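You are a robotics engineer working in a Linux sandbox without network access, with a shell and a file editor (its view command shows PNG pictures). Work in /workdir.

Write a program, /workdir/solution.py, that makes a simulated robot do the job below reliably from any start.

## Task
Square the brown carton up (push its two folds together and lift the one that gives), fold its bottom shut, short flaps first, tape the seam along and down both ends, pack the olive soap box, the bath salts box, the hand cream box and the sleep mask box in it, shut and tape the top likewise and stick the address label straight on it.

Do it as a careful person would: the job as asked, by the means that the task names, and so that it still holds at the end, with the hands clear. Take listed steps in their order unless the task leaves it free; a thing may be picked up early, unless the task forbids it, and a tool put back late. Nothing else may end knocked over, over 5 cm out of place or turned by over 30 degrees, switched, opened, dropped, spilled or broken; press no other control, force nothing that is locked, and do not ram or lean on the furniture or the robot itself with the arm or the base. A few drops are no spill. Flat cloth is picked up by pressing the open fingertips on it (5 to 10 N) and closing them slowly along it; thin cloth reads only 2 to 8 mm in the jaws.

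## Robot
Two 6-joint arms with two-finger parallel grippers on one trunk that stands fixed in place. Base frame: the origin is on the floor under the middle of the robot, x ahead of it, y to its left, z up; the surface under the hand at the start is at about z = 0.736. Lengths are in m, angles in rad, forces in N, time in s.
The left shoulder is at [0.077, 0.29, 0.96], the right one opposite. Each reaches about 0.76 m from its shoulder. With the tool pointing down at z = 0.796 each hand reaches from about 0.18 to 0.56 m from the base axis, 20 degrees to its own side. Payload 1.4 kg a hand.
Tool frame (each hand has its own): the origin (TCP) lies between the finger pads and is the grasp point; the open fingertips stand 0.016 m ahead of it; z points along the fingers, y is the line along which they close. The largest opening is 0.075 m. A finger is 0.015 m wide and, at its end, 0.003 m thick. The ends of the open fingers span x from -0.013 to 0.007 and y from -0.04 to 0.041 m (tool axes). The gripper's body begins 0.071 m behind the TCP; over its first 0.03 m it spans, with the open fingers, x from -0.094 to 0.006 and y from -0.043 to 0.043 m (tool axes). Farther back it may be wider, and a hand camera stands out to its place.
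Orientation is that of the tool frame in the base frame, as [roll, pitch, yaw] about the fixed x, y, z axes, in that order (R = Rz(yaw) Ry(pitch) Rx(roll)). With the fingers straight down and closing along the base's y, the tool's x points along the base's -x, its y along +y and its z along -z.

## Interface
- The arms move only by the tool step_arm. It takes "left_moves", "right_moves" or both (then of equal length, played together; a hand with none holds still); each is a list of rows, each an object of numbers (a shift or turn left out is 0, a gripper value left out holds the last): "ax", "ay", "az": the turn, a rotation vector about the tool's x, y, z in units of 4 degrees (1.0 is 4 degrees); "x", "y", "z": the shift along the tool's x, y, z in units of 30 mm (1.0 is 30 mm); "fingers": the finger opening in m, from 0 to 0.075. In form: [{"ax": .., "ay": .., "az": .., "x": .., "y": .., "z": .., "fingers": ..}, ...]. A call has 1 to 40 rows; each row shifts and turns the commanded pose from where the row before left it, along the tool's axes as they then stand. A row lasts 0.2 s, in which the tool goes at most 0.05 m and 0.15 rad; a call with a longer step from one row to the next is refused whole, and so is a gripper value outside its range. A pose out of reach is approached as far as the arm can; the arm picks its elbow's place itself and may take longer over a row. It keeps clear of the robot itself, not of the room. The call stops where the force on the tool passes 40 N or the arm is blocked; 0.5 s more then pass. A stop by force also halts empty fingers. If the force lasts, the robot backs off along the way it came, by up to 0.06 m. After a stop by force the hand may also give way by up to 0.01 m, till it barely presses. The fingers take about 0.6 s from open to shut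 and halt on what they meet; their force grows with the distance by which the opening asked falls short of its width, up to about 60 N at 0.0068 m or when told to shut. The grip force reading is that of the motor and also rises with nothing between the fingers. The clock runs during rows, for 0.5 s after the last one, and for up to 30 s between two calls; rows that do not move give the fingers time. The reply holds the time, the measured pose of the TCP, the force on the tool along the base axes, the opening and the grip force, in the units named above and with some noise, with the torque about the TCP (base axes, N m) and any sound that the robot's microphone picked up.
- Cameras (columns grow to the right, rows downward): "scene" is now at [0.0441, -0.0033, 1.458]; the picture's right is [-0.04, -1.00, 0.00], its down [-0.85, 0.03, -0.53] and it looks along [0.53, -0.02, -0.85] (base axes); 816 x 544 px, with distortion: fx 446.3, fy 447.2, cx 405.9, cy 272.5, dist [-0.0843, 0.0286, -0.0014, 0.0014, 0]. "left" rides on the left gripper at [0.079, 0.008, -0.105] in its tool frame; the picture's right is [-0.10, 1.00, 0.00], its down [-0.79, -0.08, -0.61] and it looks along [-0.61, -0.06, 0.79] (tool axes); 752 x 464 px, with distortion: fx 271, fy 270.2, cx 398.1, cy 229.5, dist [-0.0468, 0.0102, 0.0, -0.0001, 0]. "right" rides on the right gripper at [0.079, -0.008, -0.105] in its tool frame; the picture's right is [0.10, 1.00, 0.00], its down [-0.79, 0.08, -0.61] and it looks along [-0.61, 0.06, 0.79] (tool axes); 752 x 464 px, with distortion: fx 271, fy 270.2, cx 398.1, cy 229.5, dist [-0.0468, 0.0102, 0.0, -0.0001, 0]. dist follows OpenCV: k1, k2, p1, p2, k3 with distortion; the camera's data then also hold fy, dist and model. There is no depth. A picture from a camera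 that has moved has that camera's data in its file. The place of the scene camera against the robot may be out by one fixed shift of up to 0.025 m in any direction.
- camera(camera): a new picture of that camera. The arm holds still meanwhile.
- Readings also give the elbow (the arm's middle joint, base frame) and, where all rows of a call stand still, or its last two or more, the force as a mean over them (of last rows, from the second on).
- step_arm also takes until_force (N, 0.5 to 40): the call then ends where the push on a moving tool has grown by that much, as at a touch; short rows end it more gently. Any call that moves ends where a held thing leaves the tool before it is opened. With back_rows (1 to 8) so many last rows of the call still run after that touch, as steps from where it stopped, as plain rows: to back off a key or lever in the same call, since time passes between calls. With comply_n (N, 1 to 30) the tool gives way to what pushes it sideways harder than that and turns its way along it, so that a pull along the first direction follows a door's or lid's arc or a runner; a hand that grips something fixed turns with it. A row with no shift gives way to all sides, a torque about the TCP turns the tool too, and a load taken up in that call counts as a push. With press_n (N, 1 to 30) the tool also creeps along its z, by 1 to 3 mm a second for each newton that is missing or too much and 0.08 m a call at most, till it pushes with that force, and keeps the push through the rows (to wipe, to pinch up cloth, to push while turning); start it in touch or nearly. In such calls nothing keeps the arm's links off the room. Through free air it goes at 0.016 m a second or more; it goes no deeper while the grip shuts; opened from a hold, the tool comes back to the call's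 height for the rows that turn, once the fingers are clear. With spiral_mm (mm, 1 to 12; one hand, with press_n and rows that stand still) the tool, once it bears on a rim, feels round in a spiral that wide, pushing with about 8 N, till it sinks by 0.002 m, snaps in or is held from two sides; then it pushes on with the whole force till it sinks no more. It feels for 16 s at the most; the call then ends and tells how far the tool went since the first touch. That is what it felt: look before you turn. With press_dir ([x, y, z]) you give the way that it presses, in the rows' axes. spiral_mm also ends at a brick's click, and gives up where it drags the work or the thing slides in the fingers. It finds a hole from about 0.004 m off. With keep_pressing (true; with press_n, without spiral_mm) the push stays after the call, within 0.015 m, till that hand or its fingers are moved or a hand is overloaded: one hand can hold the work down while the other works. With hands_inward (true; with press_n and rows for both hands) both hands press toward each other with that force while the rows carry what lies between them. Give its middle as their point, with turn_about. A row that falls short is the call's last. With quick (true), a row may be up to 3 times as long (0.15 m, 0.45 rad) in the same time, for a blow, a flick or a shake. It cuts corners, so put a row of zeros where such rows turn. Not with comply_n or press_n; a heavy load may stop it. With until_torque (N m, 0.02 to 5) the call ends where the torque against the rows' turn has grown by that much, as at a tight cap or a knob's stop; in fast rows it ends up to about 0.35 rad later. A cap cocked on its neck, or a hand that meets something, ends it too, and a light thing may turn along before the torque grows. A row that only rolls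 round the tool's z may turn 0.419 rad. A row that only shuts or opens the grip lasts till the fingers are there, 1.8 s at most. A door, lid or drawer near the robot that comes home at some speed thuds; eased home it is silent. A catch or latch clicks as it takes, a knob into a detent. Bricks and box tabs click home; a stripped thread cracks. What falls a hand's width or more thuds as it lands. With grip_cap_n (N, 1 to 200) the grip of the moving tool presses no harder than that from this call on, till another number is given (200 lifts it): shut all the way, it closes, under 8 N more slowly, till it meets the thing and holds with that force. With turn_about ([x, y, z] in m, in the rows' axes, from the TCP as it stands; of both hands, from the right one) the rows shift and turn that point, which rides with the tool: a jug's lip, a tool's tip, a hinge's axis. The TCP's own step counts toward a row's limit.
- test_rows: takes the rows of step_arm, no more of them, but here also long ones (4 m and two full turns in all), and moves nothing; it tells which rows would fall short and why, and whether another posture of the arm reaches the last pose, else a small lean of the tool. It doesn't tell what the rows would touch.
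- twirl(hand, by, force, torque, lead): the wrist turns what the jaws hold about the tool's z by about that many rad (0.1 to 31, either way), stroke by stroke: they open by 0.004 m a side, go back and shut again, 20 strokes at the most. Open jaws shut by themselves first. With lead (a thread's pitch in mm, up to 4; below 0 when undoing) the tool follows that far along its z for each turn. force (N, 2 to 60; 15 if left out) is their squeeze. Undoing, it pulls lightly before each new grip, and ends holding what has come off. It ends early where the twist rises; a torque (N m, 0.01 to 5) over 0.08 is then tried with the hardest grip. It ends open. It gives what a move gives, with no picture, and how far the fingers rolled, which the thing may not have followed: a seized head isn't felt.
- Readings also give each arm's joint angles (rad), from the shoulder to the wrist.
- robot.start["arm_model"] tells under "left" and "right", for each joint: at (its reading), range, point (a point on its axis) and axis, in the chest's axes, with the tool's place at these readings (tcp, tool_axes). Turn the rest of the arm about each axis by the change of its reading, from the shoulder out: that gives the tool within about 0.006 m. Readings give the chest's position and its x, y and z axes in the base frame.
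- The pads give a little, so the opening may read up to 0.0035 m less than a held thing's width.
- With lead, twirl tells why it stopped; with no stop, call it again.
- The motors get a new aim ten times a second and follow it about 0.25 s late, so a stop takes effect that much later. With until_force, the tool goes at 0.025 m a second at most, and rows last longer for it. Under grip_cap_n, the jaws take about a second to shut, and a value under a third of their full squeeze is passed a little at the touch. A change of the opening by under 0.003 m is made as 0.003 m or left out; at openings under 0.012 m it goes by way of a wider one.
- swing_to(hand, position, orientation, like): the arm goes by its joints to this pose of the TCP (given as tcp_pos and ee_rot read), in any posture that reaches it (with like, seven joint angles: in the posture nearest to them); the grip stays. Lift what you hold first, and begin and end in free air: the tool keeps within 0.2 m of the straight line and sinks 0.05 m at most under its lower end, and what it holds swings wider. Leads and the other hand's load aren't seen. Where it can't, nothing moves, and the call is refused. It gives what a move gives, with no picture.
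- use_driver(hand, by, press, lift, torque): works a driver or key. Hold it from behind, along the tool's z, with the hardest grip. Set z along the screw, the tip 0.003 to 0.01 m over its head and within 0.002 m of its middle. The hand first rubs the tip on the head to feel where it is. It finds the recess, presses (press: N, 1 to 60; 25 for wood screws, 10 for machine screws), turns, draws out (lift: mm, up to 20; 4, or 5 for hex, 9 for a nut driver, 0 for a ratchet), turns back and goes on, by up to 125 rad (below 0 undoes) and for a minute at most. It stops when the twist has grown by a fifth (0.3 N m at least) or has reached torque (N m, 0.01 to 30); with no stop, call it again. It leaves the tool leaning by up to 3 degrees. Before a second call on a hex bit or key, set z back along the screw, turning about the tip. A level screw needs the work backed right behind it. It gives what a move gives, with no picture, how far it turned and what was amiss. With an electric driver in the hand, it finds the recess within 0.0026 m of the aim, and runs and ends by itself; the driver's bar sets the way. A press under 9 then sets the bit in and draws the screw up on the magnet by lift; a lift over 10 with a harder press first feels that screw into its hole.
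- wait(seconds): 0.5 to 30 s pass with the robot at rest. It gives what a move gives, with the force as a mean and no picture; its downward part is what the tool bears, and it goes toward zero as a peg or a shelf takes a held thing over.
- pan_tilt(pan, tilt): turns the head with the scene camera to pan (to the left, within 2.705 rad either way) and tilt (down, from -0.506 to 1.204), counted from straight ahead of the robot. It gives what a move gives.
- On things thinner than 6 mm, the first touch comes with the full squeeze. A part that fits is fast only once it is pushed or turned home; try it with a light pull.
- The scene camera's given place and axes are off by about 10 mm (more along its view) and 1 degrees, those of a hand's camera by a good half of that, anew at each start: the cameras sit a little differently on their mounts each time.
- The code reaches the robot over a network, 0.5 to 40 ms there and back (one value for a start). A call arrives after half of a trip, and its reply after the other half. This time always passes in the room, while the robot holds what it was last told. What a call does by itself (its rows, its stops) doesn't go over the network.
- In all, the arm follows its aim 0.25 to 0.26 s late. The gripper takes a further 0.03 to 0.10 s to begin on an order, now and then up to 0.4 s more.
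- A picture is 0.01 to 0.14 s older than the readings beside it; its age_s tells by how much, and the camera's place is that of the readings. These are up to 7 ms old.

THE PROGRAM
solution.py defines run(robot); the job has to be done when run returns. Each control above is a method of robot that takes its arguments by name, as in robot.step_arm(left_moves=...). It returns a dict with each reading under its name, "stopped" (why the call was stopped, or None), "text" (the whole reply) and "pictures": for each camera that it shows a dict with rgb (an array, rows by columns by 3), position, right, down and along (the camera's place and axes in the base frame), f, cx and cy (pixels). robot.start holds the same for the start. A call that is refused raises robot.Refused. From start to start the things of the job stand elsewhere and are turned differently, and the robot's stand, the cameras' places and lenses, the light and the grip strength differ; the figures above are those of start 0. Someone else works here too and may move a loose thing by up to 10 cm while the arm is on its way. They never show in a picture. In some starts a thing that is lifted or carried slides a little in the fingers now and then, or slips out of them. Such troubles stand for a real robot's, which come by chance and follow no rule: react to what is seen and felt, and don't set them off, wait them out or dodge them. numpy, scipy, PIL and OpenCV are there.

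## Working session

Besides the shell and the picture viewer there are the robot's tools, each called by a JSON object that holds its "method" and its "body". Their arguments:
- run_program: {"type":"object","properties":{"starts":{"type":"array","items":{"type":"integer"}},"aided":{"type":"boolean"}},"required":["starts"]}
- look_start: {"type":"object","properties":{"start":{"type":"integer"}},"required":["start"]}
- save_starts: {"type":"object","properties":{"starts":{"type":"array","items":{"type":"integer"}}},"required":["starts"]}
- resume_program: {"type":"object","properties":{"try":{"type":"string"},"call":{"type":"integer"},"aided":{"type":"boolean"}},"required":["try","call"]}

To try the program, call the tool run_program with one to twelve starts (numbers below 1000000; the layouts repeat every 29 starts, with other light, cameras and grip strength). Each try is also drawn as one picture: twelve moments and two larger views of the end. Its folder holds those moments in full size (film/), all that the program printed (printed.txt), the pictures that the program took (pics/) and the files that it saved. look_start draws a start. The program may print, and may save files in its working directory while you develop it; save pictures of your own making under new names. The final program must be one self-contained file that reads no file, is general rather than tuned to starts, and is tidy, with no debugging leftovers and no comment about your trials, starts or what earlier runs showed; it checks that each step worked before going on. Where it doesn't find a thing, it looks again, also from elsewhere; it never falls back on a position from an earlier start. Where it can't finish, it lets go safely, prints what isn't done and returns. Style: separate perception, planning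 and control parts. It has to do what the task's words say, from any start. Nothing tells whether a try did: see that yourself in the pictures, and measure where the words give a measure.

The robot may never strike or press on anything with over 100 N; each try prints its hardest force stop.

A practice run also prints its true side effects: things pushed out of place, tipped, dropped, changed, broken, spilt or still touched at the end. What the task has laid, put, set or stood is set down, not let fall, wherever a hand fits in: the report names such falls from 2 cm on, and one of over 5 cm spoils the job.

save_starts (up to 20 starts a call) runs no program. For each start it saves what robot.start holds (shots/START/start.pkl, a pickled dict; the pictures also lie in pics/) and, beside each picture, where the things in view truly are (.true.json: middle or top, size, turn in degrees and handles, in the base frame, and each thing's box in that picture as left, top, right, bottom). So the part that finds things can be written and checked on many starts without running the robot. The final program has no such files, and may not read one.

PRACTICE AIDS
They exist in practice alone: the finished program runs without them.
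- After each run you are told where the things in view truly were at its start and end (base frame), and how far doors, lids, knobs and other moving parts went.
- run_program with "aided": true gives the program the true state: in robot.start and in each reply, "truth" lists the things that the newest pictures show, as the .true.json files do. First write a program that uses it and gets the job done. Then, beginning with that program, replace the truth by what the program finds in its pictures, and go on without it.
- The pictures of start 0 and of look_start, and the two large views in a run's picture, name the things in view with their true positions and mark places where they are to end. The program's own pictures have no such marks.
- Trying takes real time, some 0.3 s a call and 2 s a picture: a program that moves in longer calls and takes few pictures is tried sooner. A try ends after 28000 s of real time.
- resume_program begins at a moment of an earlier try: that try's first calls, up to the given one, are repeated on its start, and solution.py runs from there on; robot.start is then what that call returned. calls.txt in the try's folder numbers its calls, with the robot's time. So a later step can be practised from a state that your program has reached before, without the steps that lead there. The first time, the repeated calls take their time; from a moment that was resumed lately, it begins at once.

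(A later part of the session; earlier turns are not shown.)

```bash
cd /workdir && cat src/50_plan.py src/55_rehearse.py src/70_perform.py; cat dev/dry.py dev/feas.py dev/aid.py
```

```text
# ======================================================================================
# Planning: what is in the way, and ways round it
# ======================================================================================

TRUNK = [((vec(*middle), np.eye(3)), vec(*half)) for middle, half in (
    ((-0.1, 0.0, 0.6), (0.249, 0.512, 0.287)), ((-0.03, 0.0, 1.2), (0.072, 0.052, 0.3)), ((0.0, 0.0, 1.45), (0.112, 0.102, 0.102)))]
GUARD = 0.018       # the robot keeps its commanded poses this far from its trunk and from each other


def box_gaps(boxes, centres):
    """The distance of each point from each box, below 0 inside; boxes by points."""
    middles, axes, halves = boxes
    beyond = np.abs((centres[None] - middles[:, None]) @ axes) - halves[:, None]
    return norm(np.maximum(beyond, 0), axis=2) + np.minimum(beyond.max(2), 0)


def filling(halves, radius):
    """Balls (x, y, z, radius) that fill a box round the origin."""
    axes = [np.linspace(-half, half, 1 + int(np.ceil(half / max(0.8 * radius, 0.01)))) for half in np.maximum(np.subtract(halves, radius), 0)]
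    return np.array(list(itertools.product(*axes, [radius])))


def arms_apart(*postures):
    """By how much the two arms are farther apart than they must be."""
    return min((cdist(a[0], b[0]) - b[1] - a[1][:, None]).min() - least for a, b, least in zip(*postures, (0.008, GUARD)))


class Space:
    """The room that the arms have: between the table, the robot itself and the things, given as boxes."""

    def __init__(self, rig, table, boxes, **widths):
        self.arm, self.load, self.table, self.things, self.boxes = rig.arm, dict(rig.load), table, boxes, stacked(TRUNK + boxes)
        self.columns = stacked(TRUNK + [(pose, half + UP) for pose, half in boxes])
        self.widths = {hand: max(widths.get(hand, 0.0), rig.width(hand)) for hand in HANDS}
        self.poses = {hand: rig.aim[hand][:2] for hand in HANDS}
        self.trunk, self.resting = stacked(TRUNK), {hand: self.posture(hand, rig.joints(hand)) for hand in HANDS}

    def posture(self, hand, q, width=None, load=None, push=np.zeros(3)):
        """An arm's balls, where they truly are and where the robot is told to have them."""
        arm, width, load = self.arm[hand], self.widths[hand] if width is None else width, load or self.load[hand]
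        told = arm.to_reading(q) + (arm.strain(q, load, push) if push.any() else 0)
        return arm.balls(q, width, load), NOMINAL[hand].balls(told, width)

    def clearance(self, centres, radii, sideways=False):
        """The least distance of some balls to the things and the trunk."""
        return (np.minimum(self.table.clearance(centres), box_gaps(self.columns if sideways else self.boxes, centres).min(0)) - radii).min()

    def guard_room(self, hand, centres, radii):
        """How much farther than the robot demands an arm is from the trunk, and its hand from its own upper arm."""
        shoulder = NOMINAL[hand].shoulder
        own = (cdist(centres[:-14], np.vstack([centres[-5:], shoulder, shoulder - 0.05 * UP])).min(1) - radii[:-14]).min() - 0.04
        return min(own, (box_gaps(self.trunk, centres) - radii).min()) - GUARD

    def gaps(self, hand, q):
        """The least distances of an arm to each of the things, and of what it carries to the table's edge."""
        (centres, radii), told = posture = self.posture(hand, q)
        return np.append((box_gaps(self.boxes, centres) - radii).min(1), [
            (self.table.clearance(centres) - radii).min(), (centres[:, 2] - radii).min() - self.table.height, self.guard_room(hand, *told),
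            arms_apart(posture, self.resting[OTHER[hand]]), self.table.inset(centres[:1 + len(self.load[hand].balls)]).mean() if self.load[hand].weight else 1])

    def route(self, hand, start, goal, margin=0.02):
        """Joint angles to pass on the way from start to goal: over the things, else along two random trees; or None."""
        arm, gaps = self.arm[hand], partial(self.gaps, hand)
        ends = [(q, np.minimum(margin, gaps(q)) - 0.002) for q in (start, goal)]

        def reach(a, b):
            """How far it is free from a toward b, as a fraction."""
            count = 1 + int(np.abs((b - a) * (1, 1, 1, 0.6, 0.5, 0.4)).max() / 0.035)
            for k in range(1, count + 1):
                q = a + (b - a) * k / count
                if (gaps(q) < np.minimum(*(least + 0.03 * norm(q - end) for end, least in ends)).clip(max=margin)).any():
                    return (k - 1) / count
            return 1.0

        for lifts in sorted(itertools.product((0.0, 0.06, 0.13, 0.2), repeat=2), key=sum):
            raised = [above(arm.forward(q), lift) for q, lift in zip((start, goal), lifts) if lift]
            way = [start, *map(arm.joints, raised), goal]
            if all(arm.slack(pose) > 0.02 for pose in raised) and all(reach(a, b) == 1 for a, b in zip(way, way[1:])):
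                return way[1:]
        rng, trees = np.random.default_rng(0), [[[start]], [[goal]]]
        low, high = JOINT_MIN + arm.offset + 0.03, JOINT_MAX + arm.offset - 0.03
        low[2] = 0.45
        for attempt in range(600):
            target = np.clip(rng.normal(start + (goal - start) * rng.random(), 0.25 + attempt / 300), low, high)
            for tree in trees[::1 - 2 * (attempt % 2)]:
                branch = min(tree, key=lambda branch: norm(branch[-1] - target))
                part = reach(branch[-1], target)
                if part == 0:
                    break
                target = branch[-1] + (target - branch[-1]) * part
                tree.append(branch + [target])
            if part == 1:
                stops = trees[0][-1] + trees[1][-1][-2::-1]
                stops = [a + (b - a) * t for a, b in zip(stops, stops[1:]) for t in (0, 1 / 3, 2 / 3)] + [goal]
                way = [0]
                while way[-1] < len(stops) - 1:
                    way.append(next((k for k in range(len(stops) - 1, way[-1] + 1, -1)
                                     if reach(stops[way[-1]], stops[k]) == 1), way[-1] + 1))
                return [stops[k] for k in way[1:]]
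        return None

    def viewpoints(self, hand, target, count, distances=(0.28, 0.48), margin=0.06):
        """Joint angles, as unlike each other as can be, at which a hand's camera sees a point beside its own fingers."""
        rng, good = np.random.default_rng(1), []
        eye, along, down = vec(0.079, 0.008 * SIDE[hand], -0.105), vec(-0.61, -0.06 * SIDE[hand], 0.79), vec(-0.79, 0.0, -0.61)
        for _ in range(6000):
            R = tool(rng.uniform(-130, 130), rng.uniform(-10, 60), rng.uniform(-70, 70))
            sight = R @ unit(along + rng.uniform(-0.5, -0.2) * down + rng.uniform(-0.4, 0.4) * Y)
            pose = holding(target - rng.uniform(*distances) * sight, R, eye)
            if sight[2] < -0.5 and self.arm[hand].slack(pose) > 0.12:
                q = self.arm[hand].joints(pose)
                if self.gaps(hand, q).min() > margin:
                    good.append(q)
                    if len(good) == 15 * count:
                        break
        chosen = good[:1]
        while len(chosen) < min(count, len(good)):
            chosen.append(good[cdist(good, chosen).min(1).argmax()])
        return chosen

    def free_places(self, wish, spread, balls, feet, margin):
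        """Level poses on the table, the nearest to a wish first, in which a thing's balls are clear of the others."""
        for z in sorted(np.random.default_rng(2).normal(0, 1, (1500, 3)), key=norm):
            pose = wish[0] + (*(z[:2] * spread[:2]), 0.0), rot_z(z[2] * spread[2]) @ wish[1]
            if self.table.inset(place(pose, feet)).min() > 0.012 and self.clearance(place(pose, balls[:, :3]), balls[:, 3], True) > margin:
                yield pose


# ======================================================================================
# Planning: rehearsing a manoeuvre to find its free choices
# ======================================================================================
# A manoeuvre is a function of an actor, `do`. It is played many times on a Rehearsal, which only notes how much room
# the arms have, and then once on a Performance, which moves the robot.

WATCH = {"left": (vec(0.42, 0.21, 1.22), tool(-52, 66, 72)), "right": (vec(0.34, -0.51, 1.05), tool(30, 64, 204))}
ROOMY, TIGHT = 0.012, 0.004     # the room that is aimed at, and that which will do


class Actor:
    """What a manoeuvre tells about its circumstances, and the choices that were made for it."""

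    def __init__(self, chosen):
        self.chosen, self.asked, self.work = chosen, Counter(), []

    def key(self, bounds):
        self.asked[bounds] += 1
        return bounds + (self.asked[bounds],)

    def choose(self, low, usual, high):
        """A number that the planner may pick."""
        return self.chosen.get(self.key((low, usual, high)), usual)

    def among(self, boxes):
        """Name the boxes of the work: the fingertips and loads may touch them, and the hands come close."""
        self.work = list(boxes)

    def ahead(self, manoeuvre, *arguments):
        """Name a manoeuvre that is to follow, and must be left room."""

    def mind(self, *eases):
        """Name further distances that must be kept above 0."""

    def fit_in(self, pose, balls, feet=()):
        """Name a pose of the work in which its balls must be clear of the things and its feet on the table."""


class Rehearsal(Actor):
    """Plays a manoeuvre in the mind. `seen` holds what its first looks showed; what came before them is done with."""

    def __init__(self, space, chosen, seen, memory):
        super().__init__(chosen)
        self.space, self.seen, self.memory = space, list(seen), memory
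        self.free, self.eases, self.own_count = [], [], None
        self.poses, self.widths, self.loads = dict(space.poses), dict(space.widths), dict(space.load)
        self.among([])

    def key(self, bounds):
        key = super().key(bounds)
        self.free += [key] * (not self.seen)
        return key

    def among(self, boxes):
        self.work = stacked(list(boxes) or TRUNK)
        self.work_key = hash(b"".join(part.tobytes() for part in self.work))

    def see(self, sense, expected, *details):
        return self.seen.pop(0) if self.seen else expected

    def ahead(self, manoeuvre, *arguments):
        self.own_count = self.own_count or len(self.eases)
        self.rest(*HANDS)
        manoeuvre(self, *arguments)

    def room(self, hand, pose):
        """The room of an arm at a pose in several respects, and its posture there."""
        width, load, push = self.widths[hand], self.loads[hand], push_of(pose)
        key = hand, width, self.work_key, hash(b"".join(part.tobytes() for part in (*pose, load.balls)))
        if key not in self.memory:
            arm, held = self.space.arm[hand], len(load.balls)
            q, short = arm.inverse(pose)
            (centres, radii), told = posture = self.space.posture(hand, q, width, load, push)
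            q = q + arm.strain(q, load, push) if push.any() else q
            allowed = np.full(len(radii), ROOMY - TIGHT)
            allowed[:held + 2 * len(FINGER_BALLS)] = [ROOMY] * held + 2 * [1.0 if z > -0.02 else ROOMY for z in FINGER_BALLS[:, 2]]
            gaps = (self.space.clearance(centres, radii), self.space.guard_room(hand, *told),
                    (centres[:, 2] - radii + allowed).min() - self.space.table.height, (box_gaps(self.work, centres) - radii + allowed).min())
            self.memory[key] = np.append(0.1 * arm.margins(q, short), gaps), posture
        return self.memory[key]

    def reach(self, poses, parts=1):
        """Note the least room on the way to some poses, tried at so many points."""
        eases = []
        for part in range(0 if self.seen else parts, 0, -1):
            now = {hand: pose if part == parts else blend(self.poses[hand], pose, part / parts) for hand, pose in poses.items()}
            rooms = {hand: self.room(hand, pose) for hand, pose in {**self.poses, **now}.items()}
            eases.append(np.concatenate([rooms[hand][0] for hand in poses] + [[arms_apart(rooms["left"][1], rooms["right"][1])]]))
        self.eases += [np.min(eases, 0)] if eases else []
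        self.poses.update(poses)

    def mind(self, *eases):
        self.eases += [] if self.seen else [vec(*eases)]

    def fit_in(self, pose, balls, feet=()):
        pose = above(pose, self.space.table.height + 0.02 - pose[0][2]) if len(feet) else pose
        self.mind(self.space.clearance(place(pose, balls[:, :3]), balls[:, 3], sideways=len(feet) > 0),
                  *self.space.table.inset(place(pose, np.reshape(feet, (-1, 3)))))

    def travel(self, fingers=None, **poses):
        for hand, pose in poses.items():
            self.widths[hand] = self.widths[hand] if fingers is None else fingers
            self.reach({hand: pose})

    def rest(self, *hands):
        for hand in hands:
            self.poses[hand], self.widths[hand] = WATCH[hand], 0.0

    def move(self, step, fingers=None, hold=0, steer=(), settle=(), **ways):
        self.widths.update(fingers or {})
        ways = {hand: way if isinstance(way, list) else [way] for hand, way in ways.items()}
        for leg in range(max(map(len, ways.values()))):
            poses = {hand: way[min(leg, len(way) - 1)] for hand, way in ways.items()}
            self.reach(poses, 1 + int(max(norm(pose[0] - self.poses[hand][0]) for hand, pose in poses.items()) / 0.055))

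    def grip(self, **openings):
        self.move(0.0, openings, **{hand: self.poses[hand] for hand in openings})

    def take(self, hand, thickness, load=Load(), most=200):
        self.widths[hand], self.loads[hand] = thickness, load

    def bear(self, hand, load):
        self.loads[hand] = load

    def withdraw(self, hand, way):
        self.move(0.0, **{hand: way})

    def release(self, hand, by):
        self.loads[hand] = Load()
        self.grip(**{hand: min(self.widths[hand] + by, OPEN)})


class Plan:
    """A manoeuvre with the choices that give it the most room."""

    def __init__(self, space, manoeuvre, chosen=()):
        self.space, self.manoeuvre, self.chosen, self.seen, self.memory = space, manoeuvre, dict(chosen), [], {}

    def within(self, space):
        """The same plan among other things."""
        return Plan(space, self.manoeuvre, self.chosen)

    def rehearse(self, chosen=()):
        rehearsal = Rehearsal(self.space, {**self.chosen, **dict(chosen)}, self.seen, self.memory)
        self.manoeuvre(rehearsal)
        return rehearsal

    def ease(self, with_following=True):
        """The least room in what is left to do; below 0 it fails."""
        rehearsal = self.rehearse()
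        return min((eases.min() for eases in rehearsal.eases[:None if with_following else rehearsal.own_count]), default=ROOMY)

    def improve(self, attempt=0, rounds=25):
        """Improve the choices that are still open: from those so far or, after the first attempt, from random ones."""
< truncated lines 285-332 >
...e(Actor):
    """Plays a planned manoeuvre on the robot, and plans the rest anew after each look."""

    def __init__(self, rig, senses, plan):
        super().__init__(plan.chosen)
        self.rig, self.senses, self.plan = rig, senses, plan

    def see(self, sense, expected, *details):
        self.plan.seen.append(getattr(self.senses, sense)(expected, *details))
        if self.plan.ease() < TIGHT:
            self.plan.improve()
        if self.plan.ease(with_following=False) < -ROOMY:
            raise Unfinished("the work has moved out of reach")
        return self.plan.seen[-1]

    def go(self, hand, pose, fingers=None):
        go(self.rig, self.plan.space.table, self.plan.space.things + self.work, hand, self.rig.arm[hand].joints(pose), fingers)

    def travel(self, fingers=None, **poses):
        """Bring the hands through free air to poses, one after the other."""
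        for hand, pose in poses.items():
            self.go(hand, pose, fingers)
        self.rig.settle(*poses)

    def rest(self, *hands):
        for hand in hands:
            self.go(hand, WATCH[hand], 0.0)

    def move(self, step, fingers=None, hold=0, steer=(), settle=(), **ways):
        """Move in straight lines, by `step` a row. Then the hands in `steer` or `settle` make up for their lag."""
        self.rig.move(step, fingers, hold, **ways)
        for hand in ways:
            if self.rig.load[hand].source and self.rig.width(hand) < 0.0002:
                raise Unfinished("the %s hand has lost its hold" % hand)
            if norm(self.rig.lag(hand)) > 0.035:
                raise Unfinished("the %s hand has slipped or is caught" % hand)
        self.rig.settle(*settle)
        for hand in steer:
            self.rig.steer(hand)

    def withdraw(self, hand, way):
        """Move up along the part of a way that lies above the hand."""
        self.rig.move(0.015, **{hand: [pose for pose in way[:-1] if pose[0][2] > self.rig.pose(hand)[0][2]] + way[-1:]})

    def grip(self, **openings):
        self.rig.grip(**openings)

    def take(self, hand, thickness, load=Load(), most=200):
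        """Shut a hand on something that thick."""
        self.rig.grip(most, **{hand: 0.0})
        if not max(0.4 * thickness, thickness - 0.012, 0.0002) < self.rig.width(hand) < 1.2 * thickness + 0.005:
            self.release(hand, 0.025)
            raise Unfinished("the %s hand has missed its grip" % hand)
        self.bear(hand, load)

    def bear(self, hand, load):
        """Say what a shut hand holds."""
        self.rig.load[hand] = load._replace(source=load.source or self.rig.load[hand].source or self.rig.aim[hand][:2])

    def release(self, hand, by):
        self.rig.load[hand], self.rig.trim[hand] = Load(), self.rig.trim[hand] * (self.rig.load[hand].weight < 2)
        self.rig.grip(**{hand: self.rig.width(hand) + by})

    def let_go(self):
        """After a trouble: put back what is carried, and lift the hands off the work. Only the label stays in the fingers."""
        rig = self.rig
        with suppress(Unfinished):
            rig.relax()
        for hand, load in sorted(rig.load.items(), key=lambda item: item[1].weight):
            with suppress(Unfinished):
                if load.weight:
                    put_back(self, hand, load.source)
            with suppress(Unfinished):
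                if load.weight or load.source and rig.width(hand) > BOARD / 3:
                    self.release(hand, 0.025)
                if apart(rig.aim[hand], WATCH[hand])[0] > 0.05:
                    space = Space(rig, self.plan.space.table, self.plan.space.things)
                    plan = best_plan(space, [partial(back_off, hand=hand, pose=rig.aim[hand], work=self.work)])
                    plan.manoeuvre(Performance(rig, self.senses, plan))
"kinematic dry run of the whole job: dry.py starts [first last]"
from feas import *
class FakeRig(Rig):
    def joints(s,h): return s.arm[h].joints(s.aim[h])
    def width(s,h): return s.w[h]
    def settle(s,*a,**k): s.t+=.7*bool(a)
    def steer(s,h): pass
    def follow(s,paths,fingers=None,hold=0,**k):
        s.t+=.5+.2*(hold+max(map(len,paths.values())))
        for h,p in paths.items(): s.aim[h]=p[-1]
        s.w.update(fingers or {})
class Echo:
    def __getattr__(s,n): return lambda e=None,*a:e
def take(s,hand,thickness,load=Load(),most=200): s.rig.w[hand]=max(thickness,.0004);s.bear(hand,load)
Performance.take=take
def find(J,name,finder,*places):
    J.rest();return {'carton':J.carton,'tape gun':J.gun,'label':J.label}.get(name) or J.goods.get(name) or finder.keywords['guess']
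Bench.find=find;sol.tape_shares=lambda *a:[1]
LOG=[]
_perf=Job.perform;DONE=[];T0=[0]
def perform(s,p):
    if p.ease()<.001 or VERB: LOG.append('%s%s %s [%.0fs]'%(p.manoeuvre.func.__name__,brief(result(p)),worst(p),time.process_time()-T0[0]))
    DONE.append(p.manoeuvre.func.__name__)
    try: return _perf(s,p)
    finally: T0[0]=time.process_time()
Job.perform=perform;Performance.let_go=lambda s:0
VERB='-v' in sys.argv
def job(s):
    rig,f,B,g,l,tb=W(s);rig.__class__=FakeRig;rig.t=0;rig.w=dict.fromkeys(HANDS,OPEN)
    J=Job(rig,Echo());J.table,J.carton,J.goods,J.gun,J.gun_home,J.label=tb,lying(f,rad(2)),B,g,g,l;return J
def from_run(run,tag):
    "a Job saved by a real run, on the fake rig"
    import types;m=sys.modules.setdefault('aid',types.ModuleType('aid'))
    if not hasattr(m,'Truth'): m.Truth=type('Truth',(),{})
    J=pickle.load(open(rundir(run)+'/job_%s.pkl'%tag,'rb'))[0];rig=J.rig;rig.w={h:rig.width(h) for h in HANDS};rig.__class__=FakeRig;rig.t=0;J.senses=Echo();return J
def at(s,a): J=job(s);J.__dict__.update(pickle.load(open('/workdir/tmp/dry%d_%d.pkl'%(s,a),'rb')));return J
def one(s):
    LOG.clear();DONE.clear();t=time.process_time();J=job(s);J.rest();end='ok'
    a,b=[int(x) for x in sys.argv[2:4]] if len(sys.argv)>3 else (1,99)
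    if a>1: J.__dict__.update(pickle.load(open('/workdir/tmp/dry%d_%d.pkl'%(s,a),'rb')))
    try:
        for i,(n,f) in list(enumerate(J.steps()))[a:b+1]:
            f();pickle.dump({k:v for k,v in J.__dict__.items() if k!='senses'},open('/workdir/tmp/dry%d_%d.pkl'%(s,i+1),'wb'))
    except Unfinished as e: end='FAIL %d %s: %s'%(i,n,e)
    print('%d %s sim %.0f cpu %.0f %s'%(s,end,J.rig.t,time.process_time()-t,' '.join('%s*%d'%(k,DONE.count(k)) for k in('move_gun','shift_flat','shift_open','shift_shut','move_box') if k in DONE))+''.join('\n    '+l for l in LOG),flush=True)
if __name__=='__main__': pmap(one,eval(sys.argv[1]))
from dev import *
import time
from data import pmap
from wmap import world,wmap
def W(s):
    rig,f,B,g,l,tb,_=world(s);rig.load={h:Load() for h in HANDS};return rig,f,B,g,l,tb
NAMES='J1 J2 J3 J4 J5 J6 reach things self table work'.split()
def worst(plan,n=2):
    "the tightest places of a plan"
    import traceback
    R=sol.Rehearsal;tags={};r0,m0=R.reach,R.mind
    def where(): return next(('%s:%d'%(fr.name,fr.lineno) for fr in traceback.extract_stack()[::-1] if '60_moves' in fr.filename and fr.name!='roll'),'')
    def reach(s,poses,parts=1): tags[len(s.eases)]=(where(),[h[0]+'.'+k for h in poses for k in NAMES]+['arms']);r0(s,poses,parts)
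    def mind(s,*e): tags[len(s.eases)]=(where(),['fit']+['foot']*20);m0(s,*e)
    R.reach,R.mind=reach,mind
    try: E=plan.rehearse().eases
    finally: R.reach,R.mind=r0,m0
    L=sorted((e.min(),tags[i][0]+' '+tags[i][1][e.argmin()]) for i,e in enumerate(E));o={}
    for e,t in L: o.setdefault(t,e)
    return ', '.join('%.0f %s'%(e*1000,t) for t,e in list(o.items())[:n] if e<.004 or t==L[0][1])
def xy(p): return '(%.2f %.2f %.0f)'%(*p[0][:2],deg(heading(p[1][:,0])))
def result(plan): return plan.manoeuvre(Rehearsal(plan.space,plan.chosen,plan.seen,plan.memory))
def solve(rig,tb,boxes,*ms,**k):
    t=time.process_time();p=best_plan(Space(rig,tb,boxes),ms,**k);p.t=time.process_time()-t;p.txt='%s [%.0fs]'%(worst(p),p.t);return p
def brief(r):
    try: return xy(r.pose if isinstance(r,Carton) else r[0] if isinstance(r[0],tuple) else r)
    except Exception: return ''
def pairs(plan,n=4):
    "the tightest ball-work pairs"
    R=sol.Rehearsal;r0=R.room;L={}
    def room(s,h,pose):
        o=r0(s,h,pose);c,r=o[1][0];k=len(s.loads[h].balls);g=box_gaps(s.work,c)-r
        for b,i in zip(*np.nonzero(g<.004)):
            i2=i-k
            if i2>=0 and not(i2<20 and FINGER_BALLS[i2%10,2]>-.02): L[int(i2),int(b)]=min(L.get((i2,b),1),g[b,i])
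        return o
    R.room=room
    try: plan.rehearse()
    finally: R.room=r0
    return ['ball%d box%d %.0f'%(*k,v*1000) for k,v in sorted(L.items(),key=lambda t:t[1])[:n]]
"runs Job steps with logging; truth senses where asked"
from feas import *
class Truth(Senses):
    "logs the senses against the truth; saves the pictures for offline work"
    USE=set();G=None
    def true_carton(s,e):
        for g in (e,e.inverted()):
            c=true_carton(s.now,g);c=c.at(compose(s.G,c.pose));c=c if g is e else c.inverted()
            if c.pose[1][:,2]@e.pose[1][:,2]>-.3: break
        return c
    def true(s,n,e,*a):
        if n in('carton','hanging'): return s.true_carton(e)
        if n=='gun': p=compose(s.G,tpose(s.now['red tape gun']));return vec(*p[0][:2],e[0][2]),p[1]
        if n=='label': p=compose(s.G,tpose(s.now['address label']));y0=heading(e[1][:,0]);return p[0],rot_z(y0+wrap(heading(p[1][:,1])-y0,np.pi))
        if n=='box':
            t=s.now[a[0]];p=compose(s.G,tpose(t));y=heading(p[1][:,int(t['size'][1]>t['size'][0])]);y0=heading(e[1][:,0]);return p[0],rot_z(y0+wrap(y-y0,np.pi))
        if n=='gun_grip':
            g=s.now['red tape gun'];P=compose(s.rig.pose('right'),invert(e));c=local(P,place(s.G,g['centre']));d=c-local(P,place(s.G,g['handles'][0]))
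            return compose(invert((c,rot_y(-np.arctan2(d[2],d[0])))),e)
def diff(a,e):
    if isinstance(a,Carton): return '%s th%.0f up%s lo%s'%(diff(a.pose,e.pose),deg(a.angle),*np.round(deg(a.flaps)).astype(int))
    return 'd%s r%s'%(np.round(local(e,a[0])*1000).astype(int),np.round(deg(turn_of(e[1].T@a[1]))).astype(int))
def sq(t): return ' '.join(t.split()).replace('[ ','[')
def logged(s,n,e,a,real,tag=''):
    r=s.rig.robot;n0=r.n;s.now={};got=full=None;look=Rig.look;AG.clear()
    def lk(rig,name='scene'): v=look(rig,name);s.now.update(v.truth);return v
    Rig.look=lk
    try: full=real();got=full[0] if tag and n=='box' else full
    except Unfinished as x:
        if n not in s.USE or tag: raise
        print('   sense',n,'failed:',x)
    finally:
        Rig.look=look
        try: t=s.true(n,got or e,*a) if s.now and s.G else None
        except (KeyError,AttributeError) as x: t=None
        pickle.dump(dict(sense=n,find=bool(tag),expected=e,details=a,true=t,got=got,views=(n0+1,r.n),usual=s.usual),open('sense_%04d.pkl'%r.n,'wb'))
        big=got is None or (t is not None and worst_err(got,t)>.008)
        line=sq('#%d %s%s %s'%(r.n,tag,n,diff(got or t or e,e))+(' FAILED' if got is None else ' ERR '+err(got,t) if t is not None else '')+(' ag%.2f'%AG[-1] if AG else ''))
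        with open('trace.txt','a') as f: print(line,file=f)
        if big or LOUD: print(line)
    return t if n in s.USE and t is not None and not tag else full
LOUD=[];AG=[]
_ag=sol.agreement
def ag(*a): AG.append(_ag(*a));return AG[-1]
sol.agreement=ag
_ts=sol.tape_shares
def ts(*a): r=_ts(*a);print('tape shares',[None if x is None else round(float(x),2) for x in r]);return r
sol.tape_shares=ts
def worst_err(g,t): return .6*norm(rim_points(stacked(g.panels()))-rim_points(stacked(t.panels())),axis=1)[:160].max() if isinstance(g,Carton) else np.dot(apart(g,t),(1,.05))
def wrapsense(n): setattr(Truth,n,lambda s,e,*a:logged(s,n,e,a,lambda:getattr(Senses,n)(s,e,*a)))
def err(g,t): return diff(Carton(g.pose,g.angle-t.angle,g.flaps-t.flaps),t) if isinstance(g,Carton) else diff(g,t)
for n in('carton','hanging','gun','gun_grip','box','label'): wrapsense(n)
_find=Bench.find
def find(J,name,finder,*places):
    J.rest();n,e={'carton':('carton',J.carton),'tape gun':('gun',J.gun),'label':('label',J.label)}.get(name) or (('box',J.goods[name][0]) if name in GOODS else ('label',finder.keywords['guess']))
    return logged(J.senses,n,e,(name,),lambda:_find(J,name,finder,*places),'find ')
Bench.find=find
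_perf=Job.perform
def perform(s,p):
    if not s.rig.load['left'].source or 1: save(s,'c%d'%s.rig.robot.n,True)
    print('> #%d'%s.rig.robot.n,p.manoeuvre.func.__name__,brief(result(p)),worst(p) if p.ease()<.001 else '');return _perf(s,p)
Job.perform=perform
_call=Rig.call
def call(s,name,**kw):
    "trace of each move to trace.txt"
    r=_call(s,name,**kw)
    if name=='step_arm':
        import traceback
        w=next(('%s:%d'%(fr.name,fr.lineno) for fr in traceback.extract_stack()[::-1] if ('60_moves' in fr.filename or '80_job' in fr.filename) and fr.name!='roll'),'')
        T=s.robot.now;t=''
        try: c=true_carton(T);t='C%s y%.0f z%s th%.0f %s'%(np.round(c.pose[0]*1000).astype(int),deg(heading(c.pose[1][:,0])),np.round(c.pose[1][:,2],2),deg(c.angle),np.round(deg(c.flaps)).astype(int).ravel())
        except Exception: c=None
        with open('trace.txt','a') as f: print(sq('#%d %s %s %s'%(s.robot.n,w,' '.join('%s lag%s P%s w%.1f'%(h[0],np.round(s.lag(h)*1000).astype(int),np.round(s.push(h)).astype(int),s.width(h)*1000) for h in HANDS if h+'_moves' in kw),t)),file=f)
        with open('trace.pkl','ab') as f: pickle.dump(dict(n=s.robot.n,where=w,T=T,aim=dict(s.aim),pose={h:s.pose(h) for h in HANDS},w={h:s.width(h) for h in HANDS},load=dict(s.load),text=r['text'],t=r.get('t')),f)
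    return r
Rig.call=call
def save(J,i,quiet=False):
    r=J.rig.robot;J.rig.robot=None;J.rig.reading={k:v for k,v in J.rig.reading.items() if k!='pictures'}
    pickle.dump((J,r.n,r.T),open('job_%s.pkl'%i,'wb'));J.rig.robot=r
    if not quiet: print('== step',i,'at call',r.n,'t %.0f cpu %.0f'%(J.rig.reading['t'],time.process_time()))
def load(robot,run,i):
    J,robot.n,T=pickle.load(open(rundir(run)+'/job_%s.pkl'%i,'rb'));J.rig.robot=robot;robot.T={**T,**robot.T};return J
def steps(J,first=0,last=99,attempts=2):
    sol.ATTEMPTS=attempts
    for i,(n,f) in list(enumerate(J.steps()))[first:last+1]:
        if not J.carry_out(n,f):
            for c in CAMERAS: J.rig.look(c)
            save(J,'end');break
        if i==0 and J.rig.robot.T:
            from data import gauge
            J.senses.G=gauge(flat_of(J.carton),J.rig.robot.T)
        save(J,i+1)
    return J
def fresh(robot): rig=Rig(robot);return Job(rig,Truth(rig))
def quick(robot):
    "a Job as after the survey, from the stored world of this start (0..28)"
    from data import gauge,raw
    s=int(os.getcwd().split('start')[-1]);r0,f,B,g,l,tb,bases=world(s);rig=Rig(robot);rig.arm,rig.mount=r0.arm,r0.mount
    for h in HANDS: rig.anchor(h)
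    rig.turn_head(-0.2,1.0)
    J=Job(rig,Truth(rig));J.table,J.carton,J.goods,J.gun,J.gun_home,J.label=tb,lying(f,rad(2)),B,g,g,l;J.senses.table=tb;J.senses.G=gauge(f,raw(s)[3]);J.senses.usual=bases if isinstance(bases,dict) else {}
    J.rest();return J
```

```bash
cd /workdir && sed -n 150,185p src/55_rehearse.py; sed -n 1,16p src/70_perform.py; cat dev/wmap.py dev/mk.sh dev/build.py dev/sub.py dev/v.py dev/tr.sh; ls tmp/dry*_*.pkl | wc -l; cat tmp/dry.txt | head -80
```

```text
    def ease(self, with_following=True):
        """The least room in what is left to do; below 0 it fails."""
        rehearsal = self.rehearse()
        return min((eases.min() for eases in rehearsal.eases[:None if with_following else rehearsal.own_count]), default=ROOMY)

    def improve(self, attempt=0, rounds=25):
        """Improve the choices that are still open: from those so far or, after the first attempt, from random ones."""
        keys = self.rehearse().free
        if not keys:
            return
        low, usual, high = np.array(keys)[:, :3].T

        def shortfalls(z):
            x = low + (z - 1) * (high - low)
            eases = np.concatenate(self.rehearse(zip(keys, x)).eases)
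            return np.append((np.maximum(ROOMY - eases, 0) + 4 * np.maximum(TIGHT - eases, 0)) / ROOMY, (x - usual) / (high - low))

        now = 1 + np.clip((vec(*(self.chosen.get(key, key[1]) for key in keys)) - low) / (high - low), 0.01, 0.99)
        start = np.clip(now + np.random.default_rng(attempt).normal(0, 0.25 * min(attempt, 1), len(keys)), 1.01, 1.99)
        fit = least_squares(shortfalls, start, bounds=(1, 2), diff_step=0.003, ftol=0.01, xtol=0.001, max_nfev=rounds)
        if 2 * fit.cost < np.sum(shortfalls(now) ** 2):
            self.chosen.update(zip(keys, low + (fit.x - 1) * (high - low)))
        self.memory.clear()


def best_plan(space, manoeuvres, attempts=1, wanted=TIGHT, hints=()):
    """The plan for one of some manoeuvres that has room enough, else for that with the most. Hints are earlier choices."""
    plans = [max((Plan(space, manoeuvre, chosen) for chosen in ({}, hints)), key=lambda plan: min(plan.ease(), wanted)) for manoeuvre in manoeuvres]
    if not plans:
        raise Unfinished("there is no room for it")
    for attempt, plan in itertools.product(range(attempts), sorted(plans, key=lambda plan: -min(plan.ease(), -ROOMY))):
        if plan.ease() < ROOMY:
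            plan.improve(attempt)
        if plan.ease() > wanted:
            return plan
    return max(plans, key=Plan.ease)


# ======================================================================================
# Control: performing a planned manoeuvre
# ======================================================================================

def go(rig, table, boxes, hand, goal, fingers=None, margins=(0.025, 0.008)):
    """Bring an arm to some joint angles, round the things."""
    fingers = {} if fingers is None or abs(fingers - rig.width(hand)) < 0.002 else {hand: fingers}
    space, start = Space(rig, table, boxes, **fingers), rig.arm[hand].joints(rig.aim[hand])
    if fingers or np.abs(goal - start).max() > 0.001:
        way = next(filter(None, (space.route(hand, start, goal, margin) for margin in margins)), None)
        if way is None:
            raise Unfinished("the %s arm has no free way" % hand)
        rig.trim[hand] = np.zeros(6)
        rig.sweep(fingers=fingers, **{hand: way})
from dev import *
def world(s): return pickle.load(open('/workdir/tmp/world%d.pkl'%s,'rb'))
def wmap(tb,K,z=2.6,marks=()):
    h=tb.heights;im=cv2.applyColorMap(np.uint8(np.clip(h*12,0,255)),cv2.COLORMAP_JET);im[h==0]=200;im[(h==0)&(tb.inset(tb.cells)>0)]=255
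    im=cv2.resize(im,None,fx=z,fy=z,interpolation=cv2.INTER_NEAREST);px=lambda p:np.int32(((np.array(p)-tb.cells[0,0])[:,1::-1]*100+.5)*z)
    for x in (.3,.4,.5,.6):
        for y in np.arange(-.6,.41,.1): cv2.circle(im,tuple(px([[x,y,0]])[0]),1+(abs(y)<.01),(0,0,255),-1)
    for b in K: cv2.polylines(im,[cv2.convexHull(px(corners(b)))],True,(0,0,0))
    for b,col in marks: cv2.polylines(im,[cv2.convexHull(px(corners(b)))],True,col)
    return im[::-1,::-1][int(5*z):-int(7*z),int(20*z):-int(18*z)].copy()
if __name__=='__main__':
    ims=[]
    for s in range(29):
        rig,f,B,g,l,tb,_=world(s)
        ims.append(wmap(tb,list(B.values())+within_frame(g,GUN_BOXES)+within_frame(l,[FEEDER])+[(l,LABEL_HALF),(f,FLAT_HALF)],marks=[((compose(f,(vec(-.11,0,0),np.eye(3))),vec(.08,.05,0)),(0,160,0))]))
    mont(ims,'/workdir/tmp/m0.png',5,1,list(range(29)))
#!/bin/bash
{ echo "import sys; sys.path.insert(0,'/workdir/dev')"; echo "from aid import *"; cat; cat <<'X'
def run(robot):
    try: exp(Spy(robot))
    except Unfinished as e: print("UNFINISHED",e)
    finally: robot.pan_tilt(pan=2.6,tilt=-0.5)
X
} > /workdir/solution.py
import glob
def source(): return ''.join(open(f).read() for f in sorted(glob.glob('/workdir/src/*.py')))
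if __name__=='__main__': open('/workdir/solution.py','w').write(source())
def sub(f,a,b):
    import glob
    f=glob.glob('/workdir/src/%s*'%f)[0] if '/' not in f else f
    s=open(f).read();assert a in s,(f,a);open(f,'w').write(s.replace(a,b))
def between(f,a,b,new):
    import glob
    f=glob.glob('/workdir/src/%s*'%f)[0] if '/' not in f else f
    s=open(f).read();i=s.index(a);j=s.index(b,i+1) if b else len(s);open(f,'w').write(s[:i]+new+s[j:])
from dev import *
import argparse
ap=argparse.ArgumentParser();ap.add_argument('run',nargs='?');ap.add_argument('-s',default=':');ap.add_argument('-c',type=int,default=4);ap.add_argument('-z',type=float,default=1);ap.add_argument('--hz',type=float);ap.add_argument('--crop',default='250,60,750,440');ap.add_argument('--hcrop');ap.add_argument('-n');ap.add_argument('-k');ap.add_argument('--noflip',action='store_true')
a=ap.parse_args()
run=a.run or sorted(os.listdir('/workdir/runs'))[-1]
fs=sorted(glob.glob(rundir(run)+'/view_*.pkl'))
if a.k: fs=[f for f in fs if any((lambda r:int(r[0])<=int(f[-8:-4])<=int(r[-1]))(k.split('-')) for k in a.k.split(','))]
V=[loadview(f) for f in fs]
if a.n: V=[v for v in V if v.name in a.n.split(',')]
V=eval('V[%s]'%a.s);ims=[]
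for v in V:
    im=bgr(v);cr=a.crop if v.name=='scene' else a.hcrop;z=a.z if v.name=='scene' else (a.hz or a.z*(1 if a.hcrop else .665))
    if cr: x0,y0,x1,y1=map(int,cr.split(','));im=im[y0:y1,x0:x1]
    if v.name!='scene' and not a.noflip: im=im[::-1,::-1]
    ims.append(cv2.resize(im,None,fx=z,fy=z,interpolation=cv2.INTER_CUBIC if z>1 else cv2.INTER_AREA))
mont(ims,'/workdir/tmp/m0.png',min(a.c,len(ims)),1,[v.n for v in V])
#!/bin/bash
# tr.sh run from to
awk -F'[# ]' -v a=$2 -v b=$3 '$2>=a&&$2<=b' $(ls -d /workdir/runs/$1* | head -1)/trace.txt | sed 's/ z\[-\?[01]\..*th/ th/; s/\[0 0 0 0 0 0 0 0\]//; s/ lag//g' | cut -c1-170
242
0 ok sim 894 cpu 58 move_gun*2 shift_shut*1 move_box*3
1 ok sim 895 cpu 65 move_gun*2 shift_open*1 shift_shut*1 move_box*2
    move_box(0.29 0.30 120) -1 pick_box:516 r.work, -1 pick_box:519 r.work [16s]
2 FAIL 4 packing the olive soap box: the arms have no room for it sim 418 cpu 46 move_gun*1 move_box*2
    move_gun(0.46 -0.58 39) -4 take_gun:336 r.reach, -2 take_gun:339 r.reach [2s]
    move_box(0.44 0.07 -27) -2 pick_box:520 l.work, -2 pick_box:516 l.work [8s]
    pack(-0.05 0.05 0) -25 put_box:540 l.work, -25 put_box:541 l.work [1s]
3 FAIL 9 sticking the label on: the arms have no room for it sim 784 cpu 54 move_gun*1 shift_open*1 shift_shut*1 move_box*2
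    open_up(0.40 -0.34 -98) -2 lift_and_shear:139 l.self [3s]
    stand_up(0.37 -0.15 -93) -2 lift_and_shear:139 l.self [0s]
    shift_shut(0.43 -0.17 -81) -6 take_label:596 l.work, -5 take_label:600 l.work [3s]
    take_label -6 take_label:596 l.work, -5 take_label:600 l.work [0s]
4 FAIL 9 sticking the label on: the arms have no room for it sim 809 cpu 64 move_gun*1 shift_flat*1 shift_open*1 move_box*3
    take_label -11 lay_label:625 r.J6, -2 lay_label:626 arms [2s]
    lay_label -11 lay_label:625 r.J6, -2 lay_label:630 r.J6 [0s]
5 ok sim 875 cpu 52 move_gun*2 shift_open*1 shift_shut*1 move_box*2
    move_box(0.43 0.27 -14) -3 pick_box:520 l.things [7s]
6 FAIL 8 shutting and taping the top: the arms have no room for it sim 682 cpu 45 move_gun*1 shift_open*2 move_box*1
    tape(0.44 -0.08 -56) -9 run_tape:422 arms, -5 take_gun:339 r.things [1s]
7 ok sim 938 cpu 82 move_gun*2 shift_flat*1 shift_open*1 move_box*3
    shift_flat(0.42 -0.22 -87) -4 open_up:122 l.things, -3 lift_and_shear:139 l.self [11s]
    open_up(0.42 -0.20 -87) -2 open_up:122 l.things, 0 lift:89 l.things [4s]
    shift_open(0.44 -0.10 -59) 1 take_gun:339 r.things, 1 lay_gun:347 r.things [4s]
    tape(0.44 -0.10 -59) 0 run_tape:422 arms, 0 take_gun:339 r.things [1s]
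9 FAIL 1 squaring the carton up: there is no room for it sim 10 cpu 13 
8 ok sim 885 cpu 62 move_gun*2 shift_shut*1 move_box*3
10 FAIL 4 packing the olive soap box: there is no room for it sim 428 cpu 46 move_gun*1 shift_flat*1 shift_shut*1
11 ok sim 904 cpu 53 move_gun*2 shift_open*1 shift_shut*2 move_box*2
13 ok sim 851 cpu 47 move_gun*2 shift_flat*1 shift_open*1 shift_shut*1
12 FAIL 7 packing the sleep mask box: the arms have no room for it sim 539 cpu 65 move_gun*1 move_box*4
    move_box(0.48 0.04 -29) -25 pick_box:520 l.things, -24 pick_box:519 l.things [8s]
15 FAIL 4 packing the olive soap box: there is no room for it sim 376 cpu 32 move_gun*1
14 ok sim 856 cpu 49 move_gun*2 shift_open*2 shift_shut*1
    shift_open(0.44 -0.23 -64) 0 take_gun:339 r.things, 2 lay_gun:347 r.things [3s]
    tape(0.44 -0.23 -64) 0 take_gun:339 r.things, 1 lay_gun:347 r.things [1s]
17 FAIL 1 squaring the carton up: there is no room for it sim 10 cpu 12 
16 FAIL 8 shutting and taping the top: the arms have no room for it sim 756 cpu 63 move_gun*1 shift_open*3 move_box*3
    shift_open(0.45 -0.26 -61) -2 take_gun:339 r.things, -1 lay_gun:347 r.things [6s]
    tape(0.45 -0.26 -61) -2 take_gun:339 r.things, -1 lay_gun:347 r.things [2s]
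    shift_open(0.47 -0.09 -57) -9 take_gun:339 r.things, -8 lay_gun:347 r.things [3s]
    tape(0.47 -0.09 -57) -9 take_gun:339 r.things, -8 lay_gun:347 r.things [1s]
18 ok sim 888 cpu 46 move_gun*2 shift_open*1 shift_shut*1 move_box*3
19 ok sim 894 cpu 58 move_gun*2 shift_open*1 move_box*3
    pack(0.04 0.05 180) 1 put_box:540 r.work, 1 put_box:541 r.work [2s]
    shift_open(0.42 -0.13 -65) -3 take_gun:339 r.things, -2 lay_gun:347 r.things [4s]
    tape(0.42 -0.13 -65) -3 take_gun:339 r.things, -2 lay_gun:347 r.things [1s]
20 FAIL 8 shutting and taping the top: the arms have no room for it sim 779 cpu 64 move_gun*1 shift_flat*1 shift_open*1 move_box*4
    shift_open(0.41 -0.18 -67) -4 take_gun:339 r.things, -3 lay_gun:347 r.things [4s]
    tape(0.41 -0.18 -67) -7 run_tape:422 arms, -4 take_gun:339 r.things [1s]
21 ok sim 876 cpu 44 move_gun*2 shift_open*1 shift_shut*1 move_box*2
22 ok sim 847 cpu 49 move_gun*2 shift_open*1 shift_shut*1 move_box*1
23 ok sim 868 cpu 70 move_gun*2 shift_open*1 shift_shut*1 move_box*2
    move_box(0.36 0.25 -130) -2 pick_box:516 l.J6, -2 pick_box:519 l.J6 [8s]
24 ok sim 938 cpu 77 move_gun*2 shift_flat*1 shift_open*1 shift_shut*1 move_box*3
    shift_open(0.40 -0.24 -67) -1 take_gun:339 r.things, 0 lay_gun:347 r.things [3s]
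    tape(0.40 -0.24 -67) -1 take_gun:339 r.things, 0 lay_gun:347 r.things [1s]
25 ok sim 879 cpu 62 move_gun*2 shift_shut*1 move_box*3
26 FAIL 8 shutting and taping the top: the arms have no room for it sim 793 cpu 74 move_gun*1 shift_flat*1 shift_open*2 move_box*3
    shift_open(0.46 -0.13 -57) -4 take_gun:339 r.things, -3 lay_gun:347 r.things [5s]
    tape(0.46 -0.13 -57) -4 take_gun:339 r.things, -3 lay_gun:347 r.things [2s]
    shift_open(0.41 -0.13 -63) -15 take_gun:339 r.things, -14 lay_gun:347 r.things [5s]
    tape(0.41 -0.13 -63) -15 take_gun:339 r.things, -14 lay_gun:347 r.things [1s]
27 FAIL 5 packing the bath salts box: the arms have no room for it sim 497 cpu 64 move_gun*1 shift_flat*1 move_box*3
    open_up(0.42 -0.20 -81) 0 lift_and_shear:139 l.self [1s]
    stand_up(0.40 -0.15 -91) 0 lift_and_shear:139 l.self [8s]
    move_box(0.30 0.20 37) -7 pick_box:520 l.things, 1 pick_box:519 l.things [7s]
28 FAIL 9 sticking the label on: the arms have no room for it sim 810 cpu 61 move_gun*1 shift_shut*1 move_box*4
    shift_shut(0.44 -0.16 -78) -6 take_label:598 l.work, -6 take_label:596 l.work [2s]
    take_label -7 take_label:596 l.work, -6 take_label:598 l.work [0s]
```

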